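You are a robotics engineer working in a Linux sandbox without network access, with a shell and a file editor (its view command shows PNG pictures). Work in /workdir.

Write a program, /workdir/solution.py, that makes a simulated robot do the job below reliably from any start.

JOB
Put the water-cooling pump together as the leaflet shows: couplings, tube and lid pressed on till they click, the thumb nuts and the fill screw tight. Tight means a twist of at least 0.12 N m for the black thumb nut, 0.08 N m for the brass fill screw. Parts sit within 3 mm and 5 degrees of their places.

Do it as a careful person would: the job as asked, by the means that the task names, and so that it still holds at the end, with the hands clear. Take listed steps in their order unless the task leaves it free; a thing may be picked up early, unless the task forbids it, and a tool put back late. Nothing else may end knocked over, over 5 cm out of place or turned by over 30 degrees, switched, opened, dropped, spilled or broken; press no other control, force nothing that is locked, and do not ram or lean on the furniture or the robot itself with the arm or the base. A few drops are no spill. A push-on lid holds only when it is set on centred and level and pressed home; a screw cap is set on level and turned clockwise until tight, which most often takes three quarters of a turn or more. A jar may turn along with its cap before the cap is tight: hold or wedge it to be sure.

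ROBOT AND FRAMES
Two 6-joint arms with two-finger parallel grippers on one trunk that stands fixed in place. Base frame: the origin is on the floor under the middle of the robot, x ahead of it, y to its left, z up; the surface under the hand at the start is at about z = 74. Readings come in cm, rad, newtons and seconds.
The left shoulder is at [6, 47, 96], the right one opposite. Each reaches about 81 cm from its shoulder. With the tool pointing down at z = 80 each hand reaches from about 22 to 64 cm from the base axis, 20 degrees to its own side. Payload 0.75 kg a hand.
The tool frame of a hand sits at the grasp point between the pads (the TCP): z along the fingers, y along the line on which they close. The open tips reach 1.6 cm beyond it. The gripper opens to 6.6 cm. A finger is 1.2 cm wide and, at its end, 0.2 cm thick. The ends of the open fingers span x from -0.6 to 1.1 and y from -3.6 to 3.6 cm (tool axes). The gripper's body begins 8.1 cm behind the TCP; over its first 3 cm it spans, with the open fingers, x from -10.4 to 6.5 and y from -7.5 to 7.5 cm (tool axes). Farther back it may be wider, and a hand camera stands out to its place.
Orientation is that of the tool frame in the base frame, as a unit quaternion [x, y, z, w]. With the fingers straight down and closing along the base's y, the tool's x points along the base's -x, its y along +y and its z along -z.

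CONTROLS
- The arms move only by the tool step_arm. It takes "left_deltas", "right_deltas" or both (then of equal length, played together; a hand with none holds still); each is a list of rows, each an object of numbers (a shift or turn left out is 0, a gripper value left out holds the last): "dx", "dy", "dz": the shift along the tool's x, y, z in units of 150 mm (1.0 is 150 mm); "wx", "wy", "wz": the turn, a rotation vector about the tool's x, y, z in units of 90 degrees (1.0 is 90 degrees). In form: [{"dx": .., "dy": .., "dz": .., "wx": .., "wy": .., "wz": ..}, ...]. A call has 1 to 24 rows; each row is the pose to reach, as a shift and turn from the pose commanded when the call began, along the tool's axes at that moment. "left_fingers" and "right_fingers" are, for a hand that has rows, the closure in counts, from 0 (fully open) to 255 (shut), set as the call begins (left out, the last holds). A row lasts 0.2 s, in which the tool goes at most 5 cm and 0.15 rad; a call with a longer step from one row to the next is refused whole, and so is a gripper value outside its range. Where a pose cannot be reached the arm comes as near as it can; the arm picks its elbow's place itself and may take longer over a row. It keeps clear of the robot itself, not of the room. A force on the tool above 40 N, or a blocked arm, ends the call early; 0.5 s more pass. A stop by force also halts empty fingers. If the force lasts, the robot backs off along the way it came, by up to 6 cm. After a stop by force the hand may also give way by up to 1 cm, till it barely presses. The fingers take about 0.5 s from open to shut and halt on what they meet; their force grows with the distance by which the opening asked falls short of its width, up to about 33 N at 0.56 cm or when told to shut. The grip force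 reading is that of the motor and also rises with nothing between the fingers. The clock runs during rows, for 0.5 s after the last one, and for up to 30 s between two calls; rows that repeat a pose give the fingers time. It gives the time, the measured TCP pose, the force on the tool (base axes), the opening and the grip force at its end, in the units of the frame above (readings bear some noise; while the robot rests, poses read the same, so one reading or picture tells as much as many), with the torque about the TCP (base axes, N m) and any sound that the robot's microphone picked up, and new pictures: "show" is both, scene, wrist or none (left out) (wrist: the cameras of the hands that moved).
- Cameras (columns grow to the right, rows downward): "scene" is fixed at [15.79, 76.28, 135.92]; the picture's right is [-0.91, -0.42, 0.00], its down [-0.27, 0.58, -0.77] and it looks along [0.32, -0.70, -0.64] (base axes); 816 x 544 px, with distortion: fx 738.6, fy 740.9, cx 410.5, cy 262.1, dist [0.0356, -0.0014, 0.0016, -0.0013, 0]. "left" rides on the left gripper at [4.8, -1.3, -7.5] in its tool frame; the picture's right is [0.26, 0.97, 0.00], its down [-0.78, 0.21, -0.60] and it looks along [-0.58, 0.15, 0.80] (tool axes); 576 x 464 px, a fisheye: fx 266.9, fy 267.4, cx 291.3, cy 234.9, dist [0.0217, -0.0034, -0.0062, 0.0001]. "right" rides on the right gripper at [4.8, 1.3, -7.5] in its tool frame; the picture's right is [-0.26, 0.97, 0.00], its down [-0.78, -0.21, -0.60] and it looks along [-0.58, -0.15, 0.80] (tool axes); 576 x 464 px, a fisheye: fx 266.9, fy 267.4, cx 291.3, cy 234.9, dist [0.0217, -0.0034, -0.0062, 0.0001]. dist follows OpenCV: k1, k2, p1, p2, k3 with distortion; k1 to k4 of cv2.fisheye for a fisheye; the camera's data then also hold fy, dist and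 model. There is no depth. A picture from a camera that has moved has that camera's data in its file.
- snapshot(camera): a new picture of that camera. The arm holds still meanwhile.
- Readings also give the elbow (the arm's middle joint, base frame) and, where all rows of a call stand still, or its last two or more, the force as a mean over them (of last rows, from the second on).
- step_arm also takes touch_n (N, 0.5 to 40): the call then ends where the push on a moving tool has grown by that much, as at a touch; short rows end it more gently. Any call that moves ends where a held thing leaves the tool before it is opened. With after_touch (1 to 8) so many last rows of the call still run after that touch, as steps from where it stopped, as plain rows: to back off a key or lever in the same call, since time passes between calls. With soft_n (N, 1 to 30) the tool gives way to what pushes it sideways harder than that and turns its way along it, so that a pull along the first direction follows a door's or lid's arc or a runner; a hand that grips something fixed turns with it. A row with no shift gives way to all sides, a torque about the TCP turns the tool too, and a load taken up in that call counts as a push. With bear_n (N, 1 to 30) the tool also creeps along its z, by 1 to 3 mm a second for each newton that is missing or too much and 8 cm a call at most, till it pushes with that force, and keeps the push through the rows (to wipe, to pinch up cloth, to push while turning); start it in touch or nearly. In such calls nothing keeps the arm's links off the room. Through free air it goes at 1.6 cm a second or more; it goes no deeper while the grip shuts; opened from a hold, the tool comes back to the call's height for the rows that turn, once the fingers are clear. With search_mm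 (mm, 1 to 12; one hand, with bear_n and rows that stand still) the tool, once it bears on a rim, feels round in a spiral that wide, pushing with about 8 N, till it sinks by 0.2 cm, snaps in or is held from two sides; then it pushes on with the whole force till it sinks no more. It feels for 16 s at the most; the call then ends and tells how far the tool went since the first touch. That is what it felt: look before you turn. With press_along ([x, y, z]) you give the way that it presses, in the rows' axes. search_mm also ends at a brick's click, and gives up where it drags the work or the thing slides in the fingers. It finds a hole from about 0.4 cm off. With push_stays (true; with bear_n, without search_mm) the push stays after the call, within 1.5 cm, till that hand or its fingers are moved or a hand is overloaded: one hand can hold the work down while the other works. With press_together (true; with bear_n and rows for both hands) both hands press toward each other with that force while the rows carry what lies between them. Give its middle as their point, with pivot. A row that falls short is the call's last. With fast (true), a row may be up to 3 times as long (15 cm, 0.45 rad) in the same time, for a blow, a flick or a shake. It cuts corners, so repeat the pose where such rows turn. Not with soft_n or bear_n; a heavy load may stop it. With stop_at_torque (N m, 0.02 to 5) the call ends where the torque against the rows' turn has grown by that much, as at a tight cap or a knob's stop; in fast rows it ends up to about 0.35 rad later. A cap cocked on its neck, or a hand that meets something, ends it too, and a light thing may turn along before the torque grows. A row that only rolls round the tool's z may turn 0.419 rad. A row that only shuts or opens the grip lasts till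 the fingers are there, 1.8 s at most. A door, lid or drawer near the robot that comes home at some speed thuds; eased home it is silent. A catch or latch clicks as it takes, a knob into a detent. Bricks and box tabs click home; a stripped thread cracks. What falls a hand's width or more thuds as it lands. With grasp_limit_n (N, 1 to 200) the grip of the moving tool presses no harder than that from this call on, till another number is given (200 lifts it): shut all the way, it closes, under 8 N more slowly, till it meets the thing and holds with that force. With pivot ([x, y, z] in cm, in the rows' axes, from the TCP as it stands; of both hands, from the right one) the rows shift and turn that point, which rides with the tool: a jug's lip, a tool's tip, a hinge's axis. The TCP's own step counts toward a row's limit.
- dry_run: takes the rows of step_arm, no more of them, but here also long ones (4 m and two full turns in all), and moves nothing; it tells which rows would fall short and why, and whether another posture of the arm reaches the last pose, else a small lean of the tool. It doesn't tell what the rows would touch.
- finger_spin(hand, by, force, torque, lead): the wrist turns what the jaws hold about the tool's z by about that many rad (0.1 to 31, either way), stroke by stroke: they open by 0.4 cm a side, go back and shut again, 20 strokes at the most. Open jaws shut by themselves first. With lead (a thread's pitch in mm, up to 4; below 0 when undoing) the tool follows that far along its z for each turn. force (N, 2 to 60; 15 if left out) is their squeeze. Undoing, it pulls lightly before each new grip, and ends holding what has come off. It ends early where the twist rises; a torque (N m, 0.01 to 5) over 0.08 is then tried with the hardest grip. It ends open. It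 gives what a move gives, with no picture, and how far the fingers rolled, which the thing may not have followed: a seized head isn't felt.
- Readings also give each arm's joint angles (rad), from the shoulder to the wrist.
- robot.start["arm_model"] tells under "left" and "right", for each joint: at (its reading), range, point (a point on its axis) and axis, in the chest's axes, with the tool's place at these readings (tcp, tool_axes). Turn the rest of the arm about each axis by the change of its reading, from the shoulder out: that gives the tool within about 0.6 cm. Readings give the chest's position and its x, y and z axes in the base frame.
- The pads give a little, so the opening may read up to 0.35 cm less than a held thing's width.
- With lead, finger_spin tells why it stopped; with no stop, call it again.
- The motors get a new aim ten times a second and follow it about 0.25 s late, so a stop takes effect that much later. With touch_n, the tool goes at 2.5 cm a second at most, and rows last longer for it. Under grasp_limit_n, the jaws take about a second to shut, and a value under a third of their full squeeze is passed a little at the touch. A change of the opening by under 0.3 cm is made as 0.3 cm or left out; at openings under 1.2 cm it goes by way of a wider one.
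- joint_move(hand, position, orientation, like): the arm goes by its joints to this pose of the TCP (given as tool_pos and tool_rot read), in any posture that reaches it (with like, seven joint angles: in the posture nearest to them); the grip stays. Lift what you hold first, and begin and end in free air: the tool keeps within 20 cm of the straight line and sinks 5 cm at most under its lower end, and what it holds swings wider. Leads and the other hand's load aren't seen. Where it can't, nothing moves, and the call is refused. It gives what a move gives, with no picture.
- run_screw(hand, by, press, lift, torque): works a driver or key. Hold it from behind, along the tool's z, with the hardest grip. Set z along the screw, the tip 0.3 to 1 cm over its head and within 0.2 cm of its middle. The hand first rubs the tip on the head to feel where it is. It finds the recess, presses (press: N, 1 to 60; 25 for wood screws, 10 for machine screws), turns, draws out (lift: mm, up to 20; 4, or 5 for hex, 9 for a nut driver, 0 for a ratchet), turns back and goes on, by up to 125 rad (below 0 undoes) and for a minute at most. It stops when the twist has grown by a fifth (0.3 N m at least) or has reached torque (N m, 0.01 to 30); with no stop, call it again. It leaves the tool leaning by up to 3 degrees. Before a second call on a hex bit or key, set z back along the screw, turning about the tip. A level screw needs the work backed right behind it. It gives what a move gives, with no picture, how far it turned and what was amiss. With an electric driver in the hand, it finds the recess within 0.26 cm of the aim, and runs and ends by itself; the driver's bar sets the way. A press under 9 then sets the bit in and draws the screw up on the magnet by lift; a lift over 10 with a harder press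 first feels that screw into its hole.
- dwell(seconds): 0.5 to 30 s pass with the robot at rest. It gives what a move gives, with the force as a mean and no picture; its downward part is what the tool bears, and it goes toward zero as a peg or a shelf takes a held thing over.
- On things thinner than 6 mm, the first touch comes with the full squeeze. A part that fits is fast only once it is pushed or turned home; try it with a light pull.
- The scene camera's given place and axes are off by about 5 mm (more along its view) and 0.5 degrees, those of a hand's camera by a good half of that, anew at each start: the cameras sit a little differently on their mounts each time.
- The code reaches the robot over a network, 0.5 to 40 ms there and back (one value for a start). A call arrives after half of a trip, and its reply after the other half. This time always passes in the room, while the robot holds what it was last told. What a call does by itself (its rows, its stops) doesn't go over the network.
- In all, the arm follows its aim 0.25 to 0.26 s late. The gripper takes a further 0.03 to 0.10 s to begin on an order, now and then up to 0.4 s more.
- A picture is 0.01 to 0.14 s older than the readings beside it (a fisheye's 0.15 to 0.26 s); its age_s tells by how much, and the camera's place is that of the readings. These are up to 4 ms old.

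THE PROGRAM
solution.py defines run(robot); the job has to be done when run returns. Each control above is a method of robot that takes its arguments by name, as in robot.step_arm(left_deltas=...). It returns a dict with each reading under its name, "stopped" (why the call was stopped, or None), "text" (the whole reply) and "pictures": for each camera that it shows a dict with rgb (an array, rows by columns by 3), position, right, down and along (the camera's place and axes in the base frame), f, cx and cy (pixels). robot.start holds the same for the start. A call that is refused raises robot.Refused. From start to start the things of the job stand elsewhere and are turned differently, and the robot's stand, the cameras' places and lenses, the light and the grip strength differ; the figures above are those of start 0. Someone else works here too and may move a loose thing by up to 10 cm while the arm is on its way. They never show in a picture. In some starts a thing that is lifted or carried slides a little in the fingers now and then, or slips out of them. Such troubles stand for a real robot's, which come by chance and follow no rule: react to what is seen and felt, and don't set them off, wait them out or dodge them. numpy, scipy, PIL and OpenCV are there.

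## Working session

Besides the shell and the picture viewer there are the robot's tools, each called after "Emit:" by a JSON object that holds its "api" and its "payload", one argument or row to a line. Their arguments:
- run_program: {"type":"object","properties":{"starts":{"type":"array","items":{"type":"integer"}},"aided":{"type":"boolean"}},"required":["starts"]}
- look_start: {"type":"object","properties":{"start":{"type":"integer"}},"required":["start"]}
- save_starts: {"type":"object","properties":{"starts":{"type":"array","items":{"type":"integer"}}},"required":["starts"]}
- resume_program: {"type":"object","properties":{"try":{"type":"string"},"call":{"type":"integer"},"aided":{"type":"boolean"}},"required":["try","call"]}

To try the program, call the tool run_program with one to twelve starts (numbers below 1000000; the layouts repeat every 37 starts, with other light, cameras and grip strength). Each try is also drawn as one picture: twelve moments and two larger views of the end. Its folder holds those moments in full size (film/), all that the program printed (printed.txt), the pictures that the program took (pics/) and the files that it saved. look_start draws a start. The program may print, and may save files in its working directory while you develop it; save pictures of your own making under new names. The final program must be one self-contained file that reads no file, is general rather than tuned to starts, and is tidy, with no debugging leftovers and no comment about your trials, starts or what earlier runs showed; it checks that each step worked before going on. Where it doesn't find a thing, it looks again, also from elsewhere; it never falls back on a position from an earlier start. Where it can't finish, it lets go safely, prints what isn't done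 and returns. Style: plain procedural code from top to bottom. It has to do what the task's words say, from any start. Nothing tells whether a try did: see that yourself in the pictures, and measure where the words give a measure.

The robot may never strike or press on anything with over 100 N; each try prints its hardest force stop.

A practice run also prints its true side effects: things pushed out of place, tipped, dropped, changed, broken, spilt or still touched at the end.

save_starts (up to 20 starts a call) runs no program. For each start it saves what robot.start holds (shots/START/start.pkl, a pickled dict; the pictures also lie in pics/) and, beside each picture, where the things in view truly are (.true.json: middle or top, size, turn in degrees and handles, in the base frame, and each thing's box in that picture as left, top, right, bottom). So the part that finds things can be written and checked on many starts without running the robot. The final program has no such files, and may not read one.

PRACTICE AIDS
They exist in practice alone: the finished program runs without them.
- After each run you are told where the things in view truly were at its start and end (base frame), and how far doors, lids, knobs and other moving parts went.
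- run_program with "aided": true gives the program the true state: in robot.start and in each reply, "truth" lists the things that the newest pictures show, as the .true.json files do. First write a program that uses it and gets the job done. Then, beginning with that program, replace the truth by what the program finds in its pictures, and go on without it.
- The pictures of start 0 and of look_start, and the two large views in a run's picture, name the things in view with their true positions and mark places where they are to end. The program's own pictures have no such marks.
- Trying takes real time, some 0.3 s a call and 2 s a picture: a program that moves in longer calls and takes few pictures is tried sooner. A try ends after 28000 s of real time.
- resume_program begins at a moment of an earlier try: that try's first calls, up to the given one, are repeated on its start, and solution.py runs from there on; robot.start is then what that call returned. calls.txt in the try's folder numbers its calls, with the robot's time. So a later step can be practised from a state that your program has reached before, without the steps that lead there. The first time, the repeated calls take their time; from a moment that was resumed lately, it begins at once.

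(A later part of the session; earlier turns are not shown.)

```bash
cd /workdir; cat src/g_plan.py
```

```text
# ---------------------------------------------------------------- room for the hands

OBSTACLES = {}
# The trunk's front and top (x, z), and the balls on the hand (centre, radius) that the robot keeps off it.
TRUNK = np.array([16.7, 83.7])
TIP_CORNERS = [(-0.13, 0, 1.6), (0.835, 0, 1.6)]
HAND_BALLS = np.array([(x, side * y, z, r) for side in (1, -1) for x, y, z, r in (
    (0, 3.3, -1.6, 2.8), (0, 3.4, -5, 4), (0, 3.6, -9, 4.8), (-2, 1.1, -14, 6.3), (0, 0, -20, 6))])


def distance(shape, p):
    """Distance of points (in the shape's axes) from a shape; below zero inside it."""
    best = np.full(len(p), np.inf)
    for s in shape:
        if "low" in s:
            d = np.maximum(s["low"] - p, p - s["high"])
        else:
            r = np.linalg.norm(p[:, :2] - s["xy"], axis=1)
            d = np.c_[np.maximum(r - s["r"], s["bore"] - r if s["bore"] else -9),
                      np.maximum(s["z"][0] - p[:, 2], p[:, 2] - s["z"][1])]
        best = np.minimum(best, np.linalg.norm(np.maximum(d, 0), axis=1) + np.minimum(d.max(1), 0))
    return best


@functools.lru_cache(None)
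def hand_points(width):
    """Points on the gripper in the tool frame; the fourth column is the room that each needs."""
    points = []
    for back in (0, 0.7, 1.5, 2.5, 3.6, 5, 6.5, 8):
        for x in np.linspace(-0.13 - min(0.354 * back, 2.3), 0.835 + min(0.3 * back, 2), 3):
            for y in (max(0, min(0.15 * back - 0.3, 0.6)), min(0.23 + 0.41 * back, 3)):
                points += [(x, side * (width / 2 + y), 1.6 - back, 0.15 + 0.05 * back) for side in (1, -1)]
    for z in (-8.1, -11.1, -15):
        points += [(x, y, z, 1.0) for x in (-3.4, -1, 1, 3.4) for y in np.linspace(-7.5, 7.5, 8)]
        points += [(x, y, z, 1.0) for x in (-10.4, -8, -5.7, 5, 6.5) for y in (-3, 0, 3)]
    points += [(x, y, -6.8, 0.8) for x in (3.5, 6) for y in (-2, 0, 2)]
    points += [(0, 0, z, 6.0) for z in (-18, -22, -26)]
    return np.array(points)


@functools.lru_cache(None)
def thing_points(name):
    points = outline(SHAPES[kind(name)], 50 * X, 0.4 if kind(name) not in OBLONG else 1.0)[0]
    return np.c_[points, np.full(len(points), 0.2)]


def scenery(without=None):
    """Everything that stands in the way, as shape, inverse pose, middle and radius."""
    items = [(shape_of(name), T) for name, T in THINGS.items() if name != without] + list(OBSTACLES.values())
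    return [(shape, inv(T), at(T, centre), radius) for shape, T in items for centre, radius in [bounds(shape)]]


def room(world, T, points, limit=2.0):
    """The least gap, up to a limit, between the scenery and points that ride on pose T."""
    p, need = at(T, points[:, :3]), points[:, 3]
    for shape, back, centre, radius in world:
        near = np.linalg.norm(p - centre, axis=1) < radius + need + limit
        if near.any():
            limit = min(limit, (distance(shape, at(back, p[near])) - need[near]).min())
    return limit


def above_table(T, points):
    return (at(T, points[:, :3])[:, 2] - np.maximum(points[:, 3] - 0.2, 0)).min() - TABLE


def from_trunk(T):
    beyond = np.maximum(at(T, HAND_BALLS[:, :3])[:, ::2] - TRUNK, 0)
    return (np.hypot(*beyond.T) - HAND_BALLS[:, 3]).min()


def strain(hand, T, width, world, lift=2.5):
    """How awkward a pose of the hand is; infinite where it can't go there and lift off again."""
    q, points = joints_for(hand, T), hand_points(width)
    if q is None or joints_for(hand, shifted(T, lift * Z)) is None:
        return np.inf
    trunk = from_trunk(forward(hand, q)) if T[0, 3] < 40 else 9
    if above_table(T, points) < 0.03 or trunk < 0.1:
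        return np.inf
    free = room(world, T, points)
    if free < 0:
        return np.inf
    return (1 / (free + 0.25) + 4 * max(0, 0.65 - q[2]) + 0.1 * abs(q[5]) + 0.3 * abs(q[3])
            + 3 * max(0, q[4] - 1.9) + 2 * max(0, 0.4 - q[4]) + 1.5 * max(0, 1.8 - trunk))


def arm_gets_there(hand, T):
    """Asks the robot whether it would meet its own body at this pose."""
    arm = ARM[hand]
    over, goal = (backward(hand, shifted(T, d)) - arm["zero"] for d in (8 * Z, -0.2 * X - 0.2 * Z))
    base, path = forward(hand, arm["aim"]), list(np.linspace(arm["aim"], over, 21)[1:]) + [goal]
    text = call("dry_run", **{hand + "_deltas": [row(base, forward(hand, q)) for q in path]})["text"]
    return not re.search(r"\b%d\b.*\(row.*robot's body" % len(path), text)


# ---------------------------------------------------------------- planning

def hold(point, pad, opening, squeeze, across=None, side=0.0):
    """The grip point on a part, its place on the pads (tool x, z), the opening before, the force,
    the part's axis along which the pads have to close, and how far beside the point they do."""
    return {"point": point, "pad": pad, "opening": opening, "squeeze": squeeze, "across": across, "side": side}


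MOUNTING = {
    "impeller": hold((0, 0, 2.05), (0.35, 1.3), 5.2, 12),
    "ring": hold((0, 0, 0.2), (0.3, 1.48), 1.3, 8, side=2.25),
    "top": hold((-0.2, 0, 1.1), (0.25, 1.0), 6.6, 200, Y),
    "nut": hold((0, 0, 0.8), (0.2, 1.05), 3.0, 200),
    "coupling": hold((0, 0, 2.95), (0.35, 1.05), 3.0, 200),
    "strainer": hold((0, 0, 4.4), (0.35, 1.05), 3.2, 8),
    "tube": hold((0, 0, 3.0), (0.35, 0.5), 6.2, 200),
    "lid": hold((0, 0, 1.55), (0.35, 1.05), 6.4, 200),
    "screw": hold((0, 0, 1.5), (0.2, 1.1), 3.6, 200),
}
MOVING = {
    **MOUNTING, "body": hold((0, 0, 3.0), (0.35, 0.5), 6.6, 200, Y),
    "impeller": hold((0, 0, 1.7), (0.35, 1.0), 5.2, 15), "nut": hold((0, 0, 0.9), (0.35, 1.15), 3.0, 25),
    "coupling": hold((0, 0, 1.55), (0.35, 1.15), 3.0, 25), "tube": hold((0, 0, 5.8), (0.35, 0.4), 6.2, 25),
}
SPARE = {
    "body": [hold((x, 0, 3.0), (0.35, 0.5), 6.6, 200, Y) for x in (-5, -3, 3, 5)],
    "top": [hold((x, 0, 1.1), (0.25, 1.0), 6.6, 200, Y) for x in (-2.5, 2.5)]
    + [hold((*WELL, 2.85), (0.35, 1.2), 5.8, 200)],
    "coupling": [hold((0, 0, 1.75), (0.35, 1.1), 5.2, 20, Z)],
    "tube": [hold((0, 0, z), (0.35, 0.4), 6.2, 200) for z in (2.5, 7.5)],
}
SEATS = {"impeller": (*WELL, 2.78), "ring": (*WELL, 4.05), "top": (0, 0, 4.05),
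         **{"nut %d" % (i + 1): (*xy, 6.24) for i, xy in enumerate(STUDS)},
         **{"coupling %d" % (i + 1): (*xy, 5.42) for i, xy in enumerate(PORTS)},
         "strainer": (*WELL, 6.2), "tube": (*WELL, 6.23), "lid": (*WELL, 14.4), "screw": (*WELL, 15.76)}
# How far over its seat a part must hover to be clear of the pump.
HOVER = {"impeller": 2.2, "ring": 1.3, "top": 3.3, "nut": 1.1, "coupling": 1.3, "strainer": 1.6, "tube": 6.2,
         "lid": 1.4, "screw": 1.3}
OBLONG = ("body", "top")
THREADED = ("nut", "screw")
YAWS = np.arange(24) * 15 * DEG
FAILED = []


def stance(T):
    """1 for upright, 0 for lying, -1 for upside down."""
    return int(T[2, 2] > 0.7) - int(T[2, 2] < -0.7)


def pump():
    """Where the pump is, or where it is about to be moved."""
    return STATE.get("pump goal", {**LAST_SEEN, **THINGS}["body"])


def by_cost(options):
    return sorted(options, key=lambda option: option["cost"])


def closing_headings(P, across):
    """The level directions along which the pads can close on a thing at P; None if any will do."""
    if across is None and abs(P[2, 2]) > 0.99:
        return None
    line = np.cross(Z, P[:3, 2]) if across is None else P[:3, :3] @ across
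    return [heading(line), heading(-line)] if abs(line[2]) < 0.4 else []


def grasps(name, P, holds, pitches, world, hands=HANDS, skews=(0,)):
    """The ways to take a thing that rests at P, the best first."""
    found = []
    for grip in holds:
        (x, z), lines = grip["pad"], closing_headings(P, grip["across"])
        yaws = [(yaw, 0) for yaw in YAWS] if lines is None else [
            (line + (90 + skew) * DEG, skew) for line in lines for skew in skews]
        for hand, pitch, (yaw, skew), y in itertools.product(hands, pitches, yaws, {grip["side"], -grip["side"]}):
            R, opening = pointing(yaw, pitch * DEG), min(6.6, grip["opening"] + abs(skew) / 30)
            pad = [0.35 + 0.35 * np.sign(pitch * grip["side"]) if pitch else x, y, z]
            T = frame(at(P, grip["point"]) - R @ pad, R)
            T[2, 3] += max(0, TABLE + 0.08 - at(T, TIP_CORNERS)[:, 2].min())
            cost = strain(hand, T, opening, world) + abs(pitch) / 30 + abs(skew) / 15 + 0.4 * (grip is not holds[0])
            if cost < np.inf:
                cost += 2 * sum(h == hand and norm(gap(U, T) * [1, 1, 1, 3, 3, 3]) < 1.5 for h, U in FAILED)
                found.append({"cost": cost, "hand": hand, "tool": T, "pitch": pitch, "skew": skew, "hold": grip,
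                              "opening": opening, "grip": squared(inv(T) @ P, grip), "place": None})
    return by_cost(found)


def squared(pose, grip):
    """The pose in the tool frame that a thing takes when the pads close on it."""
    point = at(pose, grip["point"])
    if grip["side"]:
        return shifted(pose, (np.sign(point[1]) * (grip["side"] - 0.02) - point[1]) * Y)
    axis = pose[:3, 2] if grip["across"] is None else pose[:3, :3] @ grip["across"]
    turn = align(axis, unit(axis * ([1, 0, 1] if grip["across"] is None else Y)))
    return twisted(pose, np.r_[-point[1] * Y, rotvec(turn)], point)


def girth(name, plan):
    """The opening at which the pads meet a thing that is grasped as planned."""
    widths = np.arange(plan["opening"], 0, -0.05)
    pads = np.stack(np.meshgrid((0, 0.2, 0.35, 0.5, 0.7), widths / 2, (0.6, 1.0, 1.3, 1.55)), -1).reshape(-1, 3)
    touch = distance(SHAPES[kind(name)], at(inv(plan["grip"]), pads)).reshape(len(widths), -1).min(1) < 0
    return widths[touch.argmax()] if touch.any() else 0.4


def seat_hands(name, B, far=59.0):
    """The hands that can hold a part upright over its seat."""
    seat, grip, arm = at(B, SEATS[name]), MOUNTING[kind(name)], ARM["left"]
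    wrist = seat[2] + grip["point"][2] + grip["pad"][1] + HOVER[kind(name)] + 1.5 + arm["links"][2] - arm["shoulder"][2]
    return [hand for hand in HANDS if 24 < stretch(hand, seat) < np.sqrt(far ** 2 - wrist ** 2) and seat[0] > 25]


def seat_poses(name, hand, grip, world):
    """The poses of a part on its seat in which this hand can hold it, the best first."""
    B, part, found = pump(), kind(name), []
    seat, opening = at(B, SEATS[name]), MOUNTING[part]["opening"]
    for turn in (0,) if part == "top" else YAWS:
        P = frame(seat, B[:3, :3] @ spin(turn))
        T = shifted(P @ inv(grip), (1.3 if part == "ring" else 0.2) * Z)
        if part in THREADED and (room(world, T, hand_points(opening)) < 0 or from_trunk(T) < 0):
            return []
        cost = strain(hand, T, opening, world, HOVER[part] + 1.3)
        if cost < np.inf:
            cost += 0.5 * unit(B[:2, 3] - seat[:2]) @ T[:2, 0]
            found.append({"cost": cost + 0.6 * joints_for(hand, T)[5] * (part in THREADED), "pose": P})
    return by_cost(found)


def mounting_plans(name, P, world, seated):
    """The grasps that take an upright part straight to its seat. The dict seated remembers the seat's costs."""
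    plans = []
    pitches, hands = ((0, 20, 35), HANDS) if name == "top" else ((0,), seat_hands(name, pump()))
    for grasp in grasps(name, P, [MOUNTING[kind(name)]], pitches, world, hands) if P[2, 2] > 0.99 else ():
        grip = grasp["grip"]
        key = (grasp["hand"], round(grip[1, 3]), grasp["pitch"], name == "top" and grip[0, 0] > 0)
        if key not in seated:
            seated[key] = seat_poses(name, grasp["hand"], grip, scenery(name))
        if seated[key]:
            plans.append({**grasp, "cost": grasp["cost"] + seated[key][0]["cost"]})
    return by_cost(plans)


def resting(name, R, spot, level=TABLE):
    """The pose of a thing that rests on a level surface with its middle over a spot."""
    P = frame((0, 0, 0), R)
    low = at(P, thing_points(name)[:, :3])[:, 2].min()
    return frame(np.r_[(spot - middle(name, P))[:2], level - low], R)


def spots():
    grid = np.array([(x, y, TABLE) for x in range(25, 60, 2) for y in range(-44, 46, 2)], float)
    return grid[on_mat(grid) > 4]


def tipping_grasps(name, P, world):
    """The grasps after which a quarter turn of the wrist brings the part nearer to upright."""
    found = grasps(name, P, [MOVING[kind(name)]], (48, 52, 56, -34, -38, -42), world)
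    return [g for g in found if stance(P) or g["tool"][:2, 2] @ P[:2, 2] < 0]


def progress(name, P, world, seated):
    """3: ready to be mounted, 2: upright, 1: can be stood up, 0: none of these."""
    if stance(P) == 1:
        return 3 if mounting_plans(name, P, world, seated) else 2
    return int(stance(P) == 0 and bool(tipping_grasps(name, P, world)))


def placing(name, grasp, turn, spot, wanted, world, seated):
    """The grasp with a pose on this spot that gets the part as far as wanted, or None."""
    hand, pitch, grip, points, tried = grasp["hand"], grasp["pitch"], grasp["grip"], thing_points(name), 0
    for yaw in radial(hand, spot) + np.array([0, 30, -30, 60, -60, 90, -90, 120, -120, 150, -150, 180]) * DEG:
        R = pointing(yaw, (pitch - turn * np.sign(pitch)) * DEG)
        if joints_for(hand, frame(spot + 2 * Z, R)) is None:
            continue
        R = R @ grip[:3, :3]
        P = resting(name, align(R[:, 2], np.sign(R[2, 2]) * Z if stance(R) else unit(R[:, 2] * [1, 1, 0])) @ R, spot)
        if (strain(hand, P @ inv(grip), grasp["hold"]["opening"], world) < 3.5 and room(world, P, points) > 1.2
                and on_mat(at(P, points[:, :3])).min() > 1):
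            if progress(name, P, world, seated) >= wanted:
                return {**grasp, "place": P}
            tried += 1
            if stance(P) == 1 and name != "top" or tried > 5:
                return None


def placings(name, options, turn, wanted, keep_off=()):
    """The best few ways to put a part down after one of these grasps and a turn of the wrist."""
    picks = list({(g["hand"], g["pitch"], id(g["hold"])): g for g in options[::-1]}.values())
    places, world, seated = spots(), scenery(name) + list(keep_off), {}
    free = np.min([distance(shape, at(back, places + z * Z)) for shape, back, _, _ in world for z in (0.3, 2)], 0)
    free = np.minimum(free - 0.5 * bounds(SHAPES[kind(name)])[1], 8)
    away = np.linalg.norm(places - middle(name), axis=1)
    takers = (seat_hands(name, pump()) if wanted > 1 else ()) or HANDS
    awkward = np.array([min(abs(stretch(hand, s) - 44) for hand in takers) for s in places])
    cost = 6 / np.maximum(free, 0.1) + 0.06 * awkward + 0.02 * away
    usable = (free > 1.5) & (awkward < (13.5 if wanted == 3 else 30)) & (away > (0 if turn else 6))
    tries = by_cost({"cost": cost[i] + g["cost"], "spot": places[i], "grasp": g} for i in np.flatnonzero(usable) for g in picks
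                    if stretch(g["hand"], places[i]) < 60 + 0.3 * max(0, g["pitch"] - turn * np.sign(g["pitch"])))
    plans = (placing(name, t["grasp"], turn, t["spot"], wanted, world, seated) for t in tries[:500])
    return itertools.islice(filter(None, plans), 3)


def relay_plans(name, keep_off=()):
    """Ways to put a part down elsewhere, nearer to being mounted where that can be."""
    P, world, holds = THINGS[name], scenery(), [MOVING[kind(name)]] + SPARE.get(kind(name), [])
    level = grasps(name, P, holds[:1], (0, 20, 35, 48, 56, -20), world) or grasps(
        name, P, holds, (0, 20, 35, 48, 56, 64, -20, -35), world, HANDS, (0, 15, -15, 30, -30, 42, -42))
    tipping = [] if stance(P) == 1 else tipping_grasps(name, P, world)
    stages = {1: [(level, 0, 3), (level, 0, 2)], 0: [(tipping, 90, 3), (tipping, 90, 2), (level, 0, 1), (level, 0, 0)],
              -1: [(tipping, 90, 1), (level, 0, 0)]}[stance(P)]
    for stage in stages:
        yield from placings(name, *stage, keep_off)


def in_the_way(name):
    """A loose part without which this one could be grasped, or None."""
    for thing in sorted(THINGS, key=lambda t: norm(middle(t) - middle(name)))[1:5]:
        if thing in SEATS and thing != "ring" and grasps(
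                name, THINGS[name], [MOVING[kind(name)]], (0, 20, 35, 48, 56, -20), scenery(thing)):
            return thing


def needs_relay(name, B):
    P = THINGS[name]
    return stance(P) != 1 or all(stretch(hand, P[:3, 3]) > 58.5 for hand in seat_hands(name, B))


def pump_cost(B):
    """About how much work the rest of the job takes with the pump at B."""
    cost = 0.0
    for name in SEATS:
        if name not in MOUNTED or name in TURNED:
            hands = seat_hands(name, B, 57.8)
            if not hands:
                return np.inf
            cost += 0.015 * max(0, min(stretch(hand, at(B, SEATS[name])) for hand in hands) - 48)
            if name in THINGS:
                cost += needs_relay(name, B) * {"ring": 3, "top": 2}.get(name, 0.5)
    return cost


def slide_path(B, P):
    twist = gap(B, P)
    count = int(norm(twist[:3]) / 1.5 + abs(twist[5]) / 0.2) + 2
    return [twisted(B, share * twist, B[:3, 3]) for share in np.linspace(0, 1, count)]


def pump_plans(must):
    """Ways to slide the pump to where the job is easier, each with the parts that have to make room."""
    B, plans = THINGS["body"], []
    marks = {name: at(T, thing_points(name)[::2, :3]) for name, T in THINGS.items() if name != "body"}
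    for name, (shape, T) in OBSTACLES.items():
        points = at(T, outline(shape, 50 * X, 1.0)[0])
        marks[name] = points[points[:, 2] < TABLE + 8]
    names, first = list(marks), np.cumsum([0] + [len(m) for m in marks.values()])[:-1]
    marks, plate = np.vstack(list(marks.values())), SHAPES["body"][0]["high"]
    fixed = np.array([name not in SEATS or name == "ring" for name in names])
    wanted = np.array([3.0 if name in OBSTACLES or name == "ring" else 1.5 for name in names])

    def gaps(T):
        beyond = np.maximum(np.abs(at(inv(T), marks)[:, :2]) - plate[:2], 0)
        return np.minimum.reduceat(np.hypot(*beyond.T), first)

    places, now = [], gaps(B)
    for spot, turn in itertools.product(spots(), np.arange(-90, 91, 22.5) * DEG):
        P = frame(np.r_[spot[:2], B[2, 3]], spin(turn) @ B[:3, :3])
        if min(stretch(hand, spot) for hand in HANDS) < 57 and 4 * must < norm(spot - B[:3, 3]) < 30:
            if (gaps(P) > wanted)[fixed].all() and on_mat(at(P, thing_points("body")[:, :3])).min() > 1.5:
                places.append({"cost": pump_cost(P) + 0.05 * norm(spot - B[:3, 3]) + 0.4 * abs(turn), "place": P})
    picks = grasps("body", B, [MOVING["body"]] + SPARE["body"], (0, 15, 30, 40, 50), scenery())
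    limit = 99 if must else pump_cost(B) - 1.5
    walls = [item for item, name in zip(scenery("body"), [n for n in THINGS if n != "body"] + list(OBSTACLES))
             if name not in SEATS]
    for option in by_cost(places):
        if option["cost"] > limit:
            break
        P, path = option["place"], slide_path(B, option["place"])
        along = np.array([gaps(T) for T in path])
        hit = (along.min(0) < np.minimum(1.0, now - 0.1)) | (along[-1] < wanted)
        blockers = [name for name, h in zip(names, hit) if h]
        cost = option["cost"] + 0.15 * np.maximum(0, 4 - along[-1])[~hit].sum()
        if hit[fixed].any() or cost > limit:
            continue
        cost += sum(0.3 if needs_relay(name, P) else 0.8 for name in blockers) + ("top" in blockers)
        for grasp in picks if cost < limit else ():
            effort = max(strain(grasp["hand"], T @ inv(B) @ grasp["tool"], 6.6, walls) for T in path[::-2])
            if effort < np.inf:
                plans.append({**grasp, "cost": cost + 0.2 * (effort + grasp["cost"]), "place": P, "blockers": blockers})
                limit = min(limit, plans[-1]["cost"])
    return by_cost(plans)
```

```bash
cd /workdir; cat src/h_afind.py
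```

```text
# ---------------------------------------------------------------- finding things

# The colour that marks a thing, the heights on its axis where that shows, its least and greatest area (cm2).
MARKS = {
    "body": ("black", (2.8,), 35, 170), "top": ("white", (1.8,), 30, 130),
    "fitting holder": ("pink", (0.4,), 30, 110), "seal holder": ("pink", (0.7,), 15, 75),
    "lid": ("black", (1.3,), 7, 34), "impeller": ("yellow", (1.9,), 2, 16), "screw": ("yellow", (1.2,), 1, 8),
    "strainer": ("blue", (0.6, 2.8, 5.3), 0.5, 12), "ring": ("red", (0.2,), 1.5, 14), "nut": ("black", (0.7,), 1, 5.5),
    "tube": ("black", (0.6,), 2, 26), "coupling": ("grey", (1.6,), 0.3, 8),
}
SHOWS_AS = {"black": set(LOOKS), "grey": set(LOOKS), "white": set(LOOKS) - {"black"}, "pink": {"pink"}, "red": {"red"},
            "yellow": {"orange", "brown", "brass"}, "blue": {"blue", "mesh"}}
LANDMARKS = ("body", "top", "fitting holder", "seal holder", "lid", "impeller")
# Poses of the left hand that show the table (x, y, z, yaw, pitch); the right hand's are their mirror images.
SURVEY = [(28, 16, 89, -30, -15), (30, 24, 100, 0, 5), (32, 32, 90, 60, -10), (38, 40, 91, -20, 10),
          (38, 34, 89, -120, -15), (46, 34, 93, -90, 0), (50, 26, 89, -50, -15), (44, 10, 89, -150, -15),
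          (40, 10, 92, 0, 15), (49, 10, 89, 60, -15)]
CONVINCING = {**dict.fromkeys(MARKS, 0.68), "tube": 0.52, "coupling": 0.5}
LEAFLET = [box(0.3, 44, 0, 30.6, "white")]
CELLS = np.stack(np.meshgrid(np.arange(10, 90, 0.5), np.arange(-60, 60, 0.5), TABLE), -1)[:, :, 0]


def colour_mask(pic, colour):
    light, red, blue = hues(pic["rgb"])
    neutral = (np.abs(red) < 0.2) & (np.abs(blue) < 0.12)
    mask = {"green": (np.abs(red + 0.32) < 0.1) & (np.abs(blue + 0.17) < 0.08) & (light > 75),
            "black": (pic["rgb"].max(2) < np.where(red + blue < -0.38, 36, 80)) & (red < 0.25) & (np.abs(blue) < 0.4),
            "white": neutral & (light > 140), "grey": neutral & (light > 85),
            "pink": (red > 0.15) & (blue > -0.12), "red": (red > 0.6) & (blue > -0.25),
            "yellow": blue < -0.4, "blue": (blue > 0.22) & (red < -0.25)}[colour]
    return mask.astype(np.uint8) & pic["free"]


def covered(pic, things):
    """The pixels in which these (shape, pose) things show."""
    grid, eye = ARM[pic["hand"]]["camera"]["rays"], pic["T"][:3, 3]
    d = grid.reshape(-1, 3) @ pic["T"][:3, :3].T
    hit = np.zeros(len(d), np.uint8)
    for shape, T in things:
        centre, radius = bounds(shape)
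        ray = at(T, centre) - eye
        near = np.flatnonzero(d @ ray > np.sqrt(ray @ ray - radius ** 2) if norm(ray) > radius else hit == 0)
        hit[near[cast(shape, at(inv(T), eye), d[near] @ T[:3, :3])[0] < np.inf]] = 1
    return cv2.resize(cv2.dilate(hit.reshape(grid.shape[:2]), np.ones((3, 3))), pic["free"].shape[::-1]) > 0


def blobs(pic, colour, anywhere):
    """The pixel lists of the patches of a colour that no known thing accounts for."""
    mask = cv2.morphologyEx(colour_mask(pic, colour), cv2.MORPH_CLOSE, np.ones((3, 3)))
    known = [([s for s in shape_of(name) if s["look"] in SHOWS_AS[colour]], T) for name, T in THINGS.items()]
    mask[covered(pic, [thing for thing in known if thing[0]] + list(OBSTACLES.values()))] = 0
    _, labels, stats, _ = cv2.connectedComponentsWithStats(mask)
    green = colour_mask(pic, "green")
    for i in np.flatnonzero(stats[1:, cv2.CC_STAT_AREA] > 15) + 1:
        patch = (labels == i).astype(np.uint8)
        rim = (cv2.dilate(patch, np.ones((15, 15))) - patch) & pic["free"]
        if anywhere or (rim & green).sum() > 0.2 * rim.sum():
            yield np.argwhere(patch)[:, ::-1]


def orientations(name, stances, axis):
    """The ways in which a thing may rest whose patch is longest along this heading."""
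    turns = [spin(axis + yaw) for yaw in YAWS]
    upright = {"body": [turns[i] for i in (0, 1, 11, 12, 13, 23)], "top": turns[::12], "fitting holder": turns[::12],
               "seal holder": turns[:12]}.get(name, turns[:1])
    lying = [] if name == "ring" else [R @ rot(90 * DEG * X) for R in turns]
    return [R for s in stances for R in {1: upright, 0: lying, -1: [R @ rot(np.pi * X) for R in upright]}[s]]


def guesses(pic, name, stances, spread, anywhere=False):
    """Score, pose and covariance of each patch of a picture that could be this thing."""
    colour, heights, least, most = MARKS[kind(name)]
    if name == "body" and "top" in MOUNTED:
        colour, heights, least, most = "white", (5.8,), 20, 170
    eye, found = pic["T"][:3, 3], []
    for pixels in blobs(pic, colour, anywhere):
        points = on_level(pic, pixels, TABLE + heights[0])
        centre, scatter = points.mean(0), np.cov(points[:, :2].T)
        reach = norm(centre - eye)
        beside = "mat" in STATE and on_mat(centre[None])[0] < -9
        if beside or not (least < len(pixels) * (reach / pic["f"]) ** 2 < most and reach < 46 and 12 < centre[0] < 78):
            continue
        tries = []
        for R, height in itertools.product(orientations(name, stances, heading(np.linalg.eigh(scatter)[1][:, 1])), heights):
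            P = resting(name, R, centre)
            mark = at(P, height * Z)
            P = shifted(P, on_level(pic, project(pic, centre), mark[2]) - mark)
            tries.append(slide(pic, shape_of(name), P, max(3, 0.5 * np.sqrt(scatter.trace()) * pic["f"] / reach)))
        for _, P in sorted(tries, key=lambda t: -t[0])[:3]:
            P, score, count, cov = refit(pic, name, resting(name, P[:3, :3], middle(name, P)), spread)
            if score > 0.5 and count > 14:
                found.append((score * count / (count + 5), P, cov))
    return sorted(found, key=lambda f: -f[0])


def shows(pic, name, T):
    """Whether most of a thing at T would be in the picture, and near enough."""
    points = at(T, thing_points(name)[::3, :3])
    return norm(middle(name, T) - pic["T"][:3, 3]) < 44 and is_free(pic, project(pic, points)).mean() > 0.6


def examine(pics, name, T):
    """How well all pictures bear out a thing at T, and the pose that they agree on."""
    views = [pic for pic in pics if shows(pic, name, T)]
    for reach in (4, 0):
        fits = [refit(pic, name, T, (0.25, 0.08, 0.005, 0.1), reach) for pic in views]
        fits = [f for f in fits if f[2] > 10]
        if not fits:
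            return 0.0, T
        weights = np.array([f[2] * f[1] ** 4 + 1e-9 for f in fits])
        twist = weights @ np.array([gap(T, f[0]) for f in fits]) / weights.sum()
        T = twisted(T, twist * [1, 1, 0, 0, 0, 1], T[:3, 3])
    counts = np.sqrt([f[2] for f in fits])
    return (counts @ [f[1] for f in fits] + 0.45 * 3) / (counts.sum() + 3), T


def identify(pics, names, stances, anywhere):
    """Enters things of one kind where the pictures show them best."""
    name, tried = names[0], []
    found = [g for pic in pics for g in guesses(pic, name, stances, (0.5, 0.08, 0.005, 0.15), anywhere)]
    for _, P, _ in sorted(found, key=lambda f: -f[0]):
        P = resting(name, P[:3, :3], middle(name, P))
        if len(tried) < 8 + 4 * len(names) and all(norm(gap(t[0], P) * [1, 1, 1, 2, 2, 2]) > 0.8 for t in tried):
            tried.append((P, *examine(pics, name, P)))
    for _, score, P in sorted(tried, key=lambda t: -t[1] - 0.04 * (stance(t[2]) == stances[0])):
        note("seen", name, score, middle(name, P), P[:3, 2])
        if names and score > CONVINCING[kind(name)] and room(scenery(), P, np.r_[middle(name, frame()), 0][None]) > 0.5:
            THINGS[names.pop(0)] = P


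def calibrate(pics):
    """Finds the large things, and from them the errors of both arms."""
    sightings, poses = [], {}
    for name in LANDMARKS:
        found = [(pic, *g) for pic in pics for g in guesses(pic, name, (1,), (2, 1, 0.06, 0.1))[:1] if g[0] > 0.65]
        groups = [[f for f in found if norm(gap(g[2], f[2]) * [1, 1, 0, 0, 0, 4]) < 5] for g in found]
        group = max(groups, key=lambda g: sum(f[1] ** 4 for f in g), default=[])
        note("landmark", name, len(found), len(group), [round(f[1], 2) for f in group])
        if group:
            P = max(group, key=lambda f: f[1])[2]
            poses[name] = frame(np.r_[P[:2, 3], TABLE], spin(heading(P[:3, 0])))
            sightings += [sighting(pic, name, T, cov) for pic, _, T, cov in group]
    for reach in (12, 5, None):
        THINGS.update(adjust(sightings, poses, HANDS))
        poses, sightings = dict(THINGS), []
        for pic in pics:
            arm = ARM[pic["hand"]]
            pic["T"] = forward(pic["hand"], pic["q"] + arm["zero"]) @ arm["mount"]
            for name in (name for name in poses if reach and shows(pic, name, poses[name])):
                T, score, count, cov = refit(pic, name, poses[name], (2, 1, 0.06, 0.08), reach)
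                if score > 0.7 and count > 25:
                    sightings.append(sighting(pic, name, T, cov))


def table_map(pics, colour):
    """For each cell of the table, the share of the pictures that show it in this colour."""
    hits, views = np.zeros(CELLS.shape[:2]), np.full(CELLS.shape[:2], 0.01)
    for pic in pics:
        pixels = project(pic, CELLS)
        seen = is_free(pic, pixels) & (np.linalg.norm(CELLS - pic["T"][:3, 3], axis=2) < 60)
        hits += seen * sample(colour_mask(pic, colour), pixels, cv2.INTER_NEAREST)
        views += seen
    return (hits / views).astype(np.float32)


def cell(image, points):
    return sample(image, np.clip((points[..., :2] - CELLS[0, 0, :2]) / 0.5, 0, np.array(image.shape[::-1]) - 1))


def on_mat(points):
    """How far these points are inside the mat's border."""
    return cell(STATE["mat"], points)


def map_table(pics):
    """Finds the border of the mat, and the leaflet that leans behind the work."""
    green, white = table_map(pics, "green"), table_map(pics, "white")
    _, labels, stats, _ = cv2.connectedComponentsWithStats(cv2.erode((green > 0.4).astype(np.uint8), np.ones((3, 3))))
    mat = np.argwhere(labels == 1 + stats[1:, cv2.CC_STAT_AREA].argmax())[:, ::-1]
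    inside = cv2.fillConvexPoly(np.zeros(green.shape, np.uint8), cv2.convexHull(mat.astype(np.int32)), 1)
    depth, beyond = (cv2.distanceTransform(mask, cv2.DIST_L2, 5) for mask in (inside, 1 - inside))
    STATE["mat"] = 0.5 * (depth - beyond + 1)
    feet, best = CELLS[40:-40, 70:150].reshape(-1, 3), (0.25, None)
    for yaw in np.arange(-30, 31, 1.5) * DEG:
        line = feet[:, None] + np.outer(np.arange(-20.5, 21), way(yaw + 90 * DEG))
        score = (cell(green, line - 0.8 * way(yaw)) * cell(white, line + 0.8 * way(yaw))).mean(1)
        best = max(best, (score.max(), frame(feet[score.argmax()], spin(yaw) @ nod(30 * DEG))), key=lambda b: b[0])
    note("leaflet", best[0], best[1] is not None and best[1][:3, 3])
    if best[1] is not None:
        OBSTACLES["leaflet"] = (LEAFLET, best[1])


def inventory(pics, thorough=True):
    """Enters every thing that is neither known nor mounted."""
    if "ring" not in THINGS and "ring" not in MOUNTED and "seal holder" in THINGS:
        score, P = examine(pics, "ring", shifted(THINGS["seal holder"], 1.33 * Z))
        if score > 0.68:
            THINGS["ring"] = P
    for anywhere, part in itertools.product((False, True)[:1 + thorough], MARKS):
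        names = [name for name in missing() if kind(name) == part]
        if names:
            lost = names[0] in LAST_SEEN
            usual = stance(LAST_SEEN[names[0]]) if lost else int(part not in ("tube", "coupling"))
            others = [s for s in (1, 0, -1) if s != usual and (anywhere or lost) and names[0] in SEATS]
            identify(pics, names, [usual] + others, anywhere)


def missing():
    return [name for name in ("body", "fitting holder", "seal holder", *SEATS) if name not in {**THINGS, **MOUNTED}]
```

```bash
cd /workdir; cat src/h_handle.py
```

```text
# ---------------------------------------------------------------- getting about

def open_to(hand, width):
    play(hand, [ARM[hand]["aim"]] * 2, **{hand + "_fingers": int(np.clip(38.2 * (6.6 - width), 0, 255))})


def shut(hand, force):
    play(hand, [ARM[hand]["aim"]] * 3, **{hand + "_fingers": 255}, grasp_limit_n=force)


def settle(hand, T, tolerance=0.1, tries=3):
    """Moves to T until the readings show the tool within the tolerance. Returns what is left."""
    for _ in range(tries):
        move(hand, T, 1.2)
        miss = norm(gap(T, tool(hand))[:3] * [1, 1, 0.7])
        if miss < tolerance:
            break
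    return miss


def rise(hand, height, pace=1.5):
    """Lifts the tool straight up, as far as the arm reaches."""
    for up in np.arange(height, 0.3, -1.0):
        if joints_for(hand, shifted(tool(hand), up * Z), 0.01) is not None:
            move(hand, shifted(tool(hand), up * Z), pace)
            return


def loaded_points(hand):
    """The points of the gripper and of what it holds, in the tool frame."""
    arm = ARM[hand]
    points = hand_points(round(arm["width"], 1))
    if not arm["held"]:
        return points
    load = thing_points(arm["held"])
    return np.vstack([points, np.c_[at(arm["grip"], load[:, :3]), load[:, 3]]])


def leg_room(hand, A, B, arc, world, points):
    """The least gap around the hand on its way from A to B."""
    count = int(max(norm(gap(A, B)[:3]) / 1.5, np.abs(backward(hand, A) - backward(hand, B)).max() / 0.12)) + 2
    least = 2.0
    for share in np.linspace(0, 1, count):
        T = between(hand, A, B, share, arc)
        if from_trunk(T) < -0.6:
            return -1.0
        least = min(least, room(world, T, points), above_table(T, points))
    return least


def lifted(hand, T, z):
    """The reachable pose at height z that is nearest to being straight over T."""
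    for back in (0, 2, 4, 7, 10, 14):
        U = shifted(T, max(0, z - T[2, 3]) * Z - back * way(radial(hand, T[:3, 3])))
        if joints_for(hand, U, 0.0) is not None:
            return U


def route(hand, start, goal, world, points):
    """The lowest clear way between two poses: its least gap, and its legs as (pose, arc)."""
    first, last = (max(0, 1.3 - min(room(world, T, points), above_table(T, points))) for T in (start, goal))
    best = (-9.0, [(goal, True)])
    for z in max(start[2, 3], goal[2, 3]) + np.array([0, 2, 4, 7, 10, 14, 18, 23]):
        A, B = lifted(hand, start, z), lifted(hand, goal, z)
        if A is None or B is None:
            continue
        far = norm(gap(A, B)[:2]) > 1.5 or norm(gap(A, B)[3:]) > 0.15
        least = min(leg_room(hand, A, B, True, world, points) + (0 if far else max(first, last)),
                    leg_room(hand, start, A, False, world, points) + first,
                    leg_room(hand, B, goal, False, world, points) + last)
        best = max(best, (least, [(A, False), (B, True), (goal, False)]), key=lambda b: b[0])
        if least >= 1.2:
            break
    return best


def home(hand):
    return frame((27, 43 if hand == "left" else -43, 103), pointing(0))


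def travel(hand, goal, pace=3.5):
    """Takes the hand to a pose by a clear way, with the other hand out of it."""
    if STATE["busy"] != hand:
        travel(other(hand), home(other(hand)))
    STATE["busy"] = hand
    world, points = scenery(ARM[hand]["held"]), loaded_points(hand)
    least, legs = route(hand, tool(hand), goal, world, points)
    if least < 1.2:
        via = frame(ARM[hand]["shoulder"] + 40 * way(0.6 * radial(hand, goal[:3, 3])) + 4 * Z, pointing(0))
        first, second = route(hand, tool(hand), via, world, points), route(hand, via, goal, world, points)
        if min(first[0], second[0]) > least + 0.2:
            least, legs = min(first[0], second[0]), first[1] + second[1]
    if least < 0:
        raise Mishap("there is no clear way")
    for T, arc in legs:
        if norm(gap(tool(hand), T) * [1, 1, 1, 10, 10, 10]) > 0.5:
            move(hand, T, pace if arc else 0.7 * pace, arc=arc)


def below_top(name, T):
    """How far the fingertips of a tool at T are below the top of a thing."""
    points = outline(shape_of(name), 50 * X, 1.0)[0]
    return at(THINGS[name], points)[:, 2].max() - at(T, [0.35, 0, 1.6])[2]


def view_over(hand, name, T):
    """A pose near grasp T from which the camera sees the thing well."""
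    points, world = at(THINGS[name], thing_points(name)[:, :3]), scenery()
    clear, ahead = below_top(name, T), np.cross(T[:3, 1], Z)
    best = (-9, shifted(T, 2.5 * Z))
    for up, back in itertools.product((2.5, 4.5, 1.2, 0.6), (0, 2, 4, 6, 9, -2, -4)):
        U = shifted(T, (clear + up) * Z - back * ahead)
        worth = in_view(hand, U, points).mean() - 0.015 * abs(back) - 0.02 * abs(up - 2.5)
        if worth > best[0] and strain(hand, U, 6.6, world, 0) < np.inf:
            best = (worth, U)
    return best[1]


# ---------------------------------------------------------------- taking and putting down

SWINGS = (0.25, -0.25, 0.55, -0.55, 0.9, -0.9)


def flipped(name, T):
    """A round thing's pose after it is turned end over end."""
    return twisted(T, np.r_[0, 0, 0, np.pi * unit(np.cross(T[:3, 2], Z + 0.1 * X))], middle(name, T))


def check_place(pic, name, reach):
    """Updates the pose of a resting thing from a close picture."""
    P = THINGS[name]
    spread = (0.6, 0.06, 0.006 if stance(P) else 0.03, 0.12)
    T, score, count, _ = refit(pic, name, P, spread, reach)
    note("check", name, score, count, gap(P, T))
    if kind(name) == "coupling":
        U, rival, _, _ = refit(pic, name, flipped(name, P), spread, reach)
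        note("flipped", rival)
        T, score = (U, rival) if rival > score + 0.1 else (T, score)
    THINGS[name] = T
    show(pic, name)
    if score < CONVINCING[kind(name)] - 0.13 or count < 15:
        THINGS[name] = P
        forget(name)
        raise Mishap("the %s is not where it was" % name)


def check_width(hand):
    arm = ARM[hand]
    name = arm["held"]
    if not max(0.15, arm["girth"] - 0.6) < arm["width"] < arm["girth"] + 0.45:
        if arm["width"] < 0.15:
            forget(name)
        raise Mishap("the %s is not in the fingers as it should be" % name)


def check_grip(hand, pic):
    """Updates the pose of the held thing, as it was taken or as it has slid since. False if it isn't made out."""
    check_width(hand)
    arm, T = ARM[hand], tool(hand)
    name, taken = arm["held"], T @ arm["taken"]
    turn, pad = np.kron(np.eye(2), T[:3, :3]), at(T, [0.35, 0, 1.1])
    shape, near, enough = shape_of(name), neighbours(pic, name, taken), CONVINCING[kind(name)]
    firm = (0.15, 0.04, 0.1, 0.04, 0.04, 0.08) if name == "ring" else (0.15, 0.04, 0.06, 0.008, 0.015, 0.02)

    def fitted(start, anchor, spread):
        return fit(pic, shape, start, (anchor, pad, turn @ np.diag(spread) ** 2 @ turn.T), near, (8, 4, 2))[:2]

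    def sought(starts, swing):
        spread = (0.6, 0.04, 0.6, firm[3], swing, firm[5])
        return max((fitted(slide(pic, shape, S, 24, near)[1], S, spread) for S in starts), key=lambda f: f[1])

    P, score = fitted(THINGS[name], taken, firm)
    if score < enough + 0.1:
        slid, rival = sought([shifted(taken, -drop * Z) for drop in np.arange(0, bounds(shape)[1], 0.6)], firm[4])
        swung = sought([twisted(taken, np.r_[0, 0, 0, angle * T[:3, 1]], pad) for angle in SWINGS], 0.3)
        if swung[1] > rival + 0.1 and norm(gap(taken, swung[0])[3:]) > 0.15:
            slid, rival = swung
        note("rival", score, rival, gap(arm["taken"], inv(T) @ slid))
        if rival > max(score + 0.15, enough - 0.08):
            P, score, arm["taken"] = slid, rival, inv(T) @ slid
    note("grip", name, score, gap(arm["plan"]["grip"], inv(T) @ P), arm["width"])
    if score > enough - 0.2:
        arm["grip"], THINGS[name] = inv(T) @ P, P
    show(pic, name)
    return score > enough - 0.2


def close_on(name, plan):
    arm = ARM[plan["hand"]]
    grip = squared(inv(tool(plan["hand"])) @ THINGS[name], plan["hold"])
    shut(plan["hand"], plan["hold"]["squeeze"])
    arm.update(held=name, plan=plan, grip=grip, taken=grip, girth=girth(name, plan))
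    note("took", name, arm["width"], arm["girth"])


def grasp_at(name, plan):
    """Looks at a thing from close by and closes the fingers on it as planned."""
    hand, before = plan["hand"], THINGS[name]
    FAILED.append((hand, plan["tool"]))
    if ARM[hand]["width"] < 6.4:
        open_to(hand, 6.6)
    travel(hand, view_over(hand, name, plan["tool"]))
    check_place(look(hand), name, 25)
    point, moved = at(before, plan["hold"]["point"]), gap(before, THINGS[name])
    turn = moved[5] if kind(name) in OBLONG or not stance(before) else 0
    T = twisted(plan["tool"], np.r_[at(THINGS[name], plan["hold"]["point"]) - point, 0, 0, turn], point)
    if (norm(moved * [1, 1, 1, 4, 4, 4]) > 2 or joints_for(hand, T, 0.0) is None
            or room(scenery(), T, hand_points(plan["opening"])) < -0.2):
        raise Mishap("the %s lies a little elsewhere" % name)
    if plan["opening"] < 6.4:
        open_to(hand, plan["opening"])
    over = shifted(T, min(below_top(name, T) + 0.8, tool(hand)[2, 3] - T[2, 3]) * Z)
    if norm(gap(tool(hand), over)[:2]) > 3:
        travel(hand, over)
    settle(hand, over, 0.2, 2)
    if settle(hand, T, 0.12) > 0.45:
        raise Mishap("the fingers do not get down to the %s" % name)
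    close_on(name, plan)
    try:
        check_width(hand)
    except Mishap:
        ARM[hand]["held"] = None
        open_to(hand, plan["opening"])
        raise
    FAILED.pop()


def take(name, plan):
    grasp_at(name, plan)
    rise(plan["hand"], 3.0)
    check_grip(plan["hand"], look(plan["hand"]))


def holding(hand, P):
    """The tool pose that holds the held thing at P."""
    return P @ inv(ARM[hand]["grip"])


def release(hand, width):
    arm = ARM[hand]
    play(hand, [arm["q"] - SAG])
    arm["held"] = None
    open_to(hand, width)


def step_back(hand, name):
    """Takes the open hand off a thing and a picture of it."""
    T = tool(hand)
    rise(hand, 1.5, 0.7)
    rise(hand, below_top(name, tool(hand)) + 1.0)
    open_to(hand, 6.6)
    travel(hand, view_over(hand, name, T))
    return look(hand)


def landing(plan):
    """The tool pose that rests the held thing on its place, as level as the hand can hold it there."""
    hand, P = plan["hand"], plan["place"]
    name, grip = ARM[hand]["held"], ARM[hand]["grip"][:3, :3]
    slid = rotvec(plan["grip"][:3, :3].T @ grip)
    for share in np.linspace(0, 1, 6):
        T = holding(hand, resting(name, P[:3, :3] @ rot(share * slid), middle(name, P)))
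        free = above_table(T, hand_points(plan["opening"]))
        if joints_for(hand, T, 0.0) is not None and free > -0.2:
            break
    return shifted(T, max(0, -0.2 - free) * Z)


def set_down(plan):
    """Puts the held thing on the table as planned and sees how it has come to rest."""
    hand = plan["hand"]
    name = ARM[hand]["held"]
    travel(hand, shifted(landing(plan), 2.0 * Z))
    margin = -0.1 if check_grip(hand, look(hand)) else 0.5
    T = landing(plan)
    settle(hand, shifted(T, (0.6 + margin) * Z), 0.3, 2)
    move(hand, shifted(tool(hand), (T[2, 3] + margin - tool(hand)[2, 3]) * Z), 0.5)
    note("down", name, gap(plan["place"], THINGS[name]))
    check_width(hand)
    release(hand, plan["hold"]["opening"])
    THINGS[name] = resting(name, plan["place"][:3, :3], middle(name))
    check_place(step_back(hand, name), name, 12)


def put_away(hand):
    """Puts down what the hand holds, wherever there is room."""
    arm = ARM[hand]
    name, plan = arm["held"], arm["plan"]
    options = [{**plan, "grip": arm["grip"], "pitch": pitch} for pitch in {plan["pitch"], 0, 52, -34}]
    stages = [(options, 0, wanted) for wanted in (3, 2, 1, 0)] + [([plan], 0, 0)]
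    found = next(itertools.chain.from_iterable(placings(name, *stage) for stage in stages), None)
    if found is None:
        raise Mishap("there is no room to put the %s down" % name)
    set_down(found)


def first_possible(plans):
    return next((plan for plan in itertools.islice(plans, 30) if arm_gets_there(plan["hand"], plan["tool"])), None)


def relay(name, keep_off=()):
    """Puts a part, or else what keeps the hand from it, on a better spot."""
    plan = first_possible(relay_plans(name, keep_off))
    if plan is None and in_the_way(name):
        P = THINGS[name]
        keep_off = [*keep_off, ([drum(12, -6, 6, "clear")], inv(frame(middle(name, P))), middle(name, P), 9.0)]
        name = in_the_way(name)
        plan = first_possible(relay_plans(name, keep_off))
    if plan is None:
        raise Mishap("the %s can't be grasped" % name)
    note("relay", name, plan["hand"], plan["tool"][:3, 3], plan["pitch"], plan["skew"], plan["place"][:3, 3])
    take(name, plan)
    set_down(plan)


def bring(name):
    """Gets a part upright into a hand that can mount it, by way of the table where needed. Returns that hand."""
    for _ in range(6):
        plan = first_possible(mounting_plans(name, THINGS[name], scenery(), {}))
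        if plan:
            note("bring", name, plan["hand"], plan["tool"][:3, 3])
            take(name, plan)
            return plan["hand"]
        relay(name)
    raise Mishap("the %s does not get to the pump" % name)


def level(B):
    return frame(np.r_[B[:2, 3], TABLE], spin(heading(B[:3, 0])))


def slide_pump(plan):
    """Draws the pump, which is too heavy to carry, over the mat."""
    hand = plan["hand"]
    grasp_at("body", plan)
    start, goal = tool(hand), holding(hand, plan["place"])
    goal[2, 3] = start[2, 3] + 0.5
    try:
        move(hand, shifted(start, 0.5 * Z), 0.5)
        move(hand, goal, 1.0)
        note("slid", gap(goal, tool(hand)), ARM[hand]["force"])
    finally:
        release(hand, 6.6)
        THINGS["body"] = level(THINGS["body"])
    check_place(step_back(hand, "body"), "body", 25)


def place_pump(must):
    """Moves the pump to where the hands can work on it from above, if that is needed or pays."""
    for _ in range(12):
        plan = first_possible(pump_plans(must or pump_cost(THINGS["body"]) == np.inf))
        if plan is None:
            return
        note("pump", plan["hand"], plan["pitch"], plan["place"][:3, 3], plan["blockers"], plan["cost"])
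        if not plan["blockers"]:
            return slide_pump(plan)
        shape = SHAPES["body"]
        swept = [(shape, inv(T), T[:3, 3], 11.0) for T in slide_path(THINGS["body"], plan["place"])[::-2]]
        STATE["pump goal"] = plan["place"]
        try:
            relay(plan["blockers"][0], swept)
        finally:
            del STATE["pump goal"]
```

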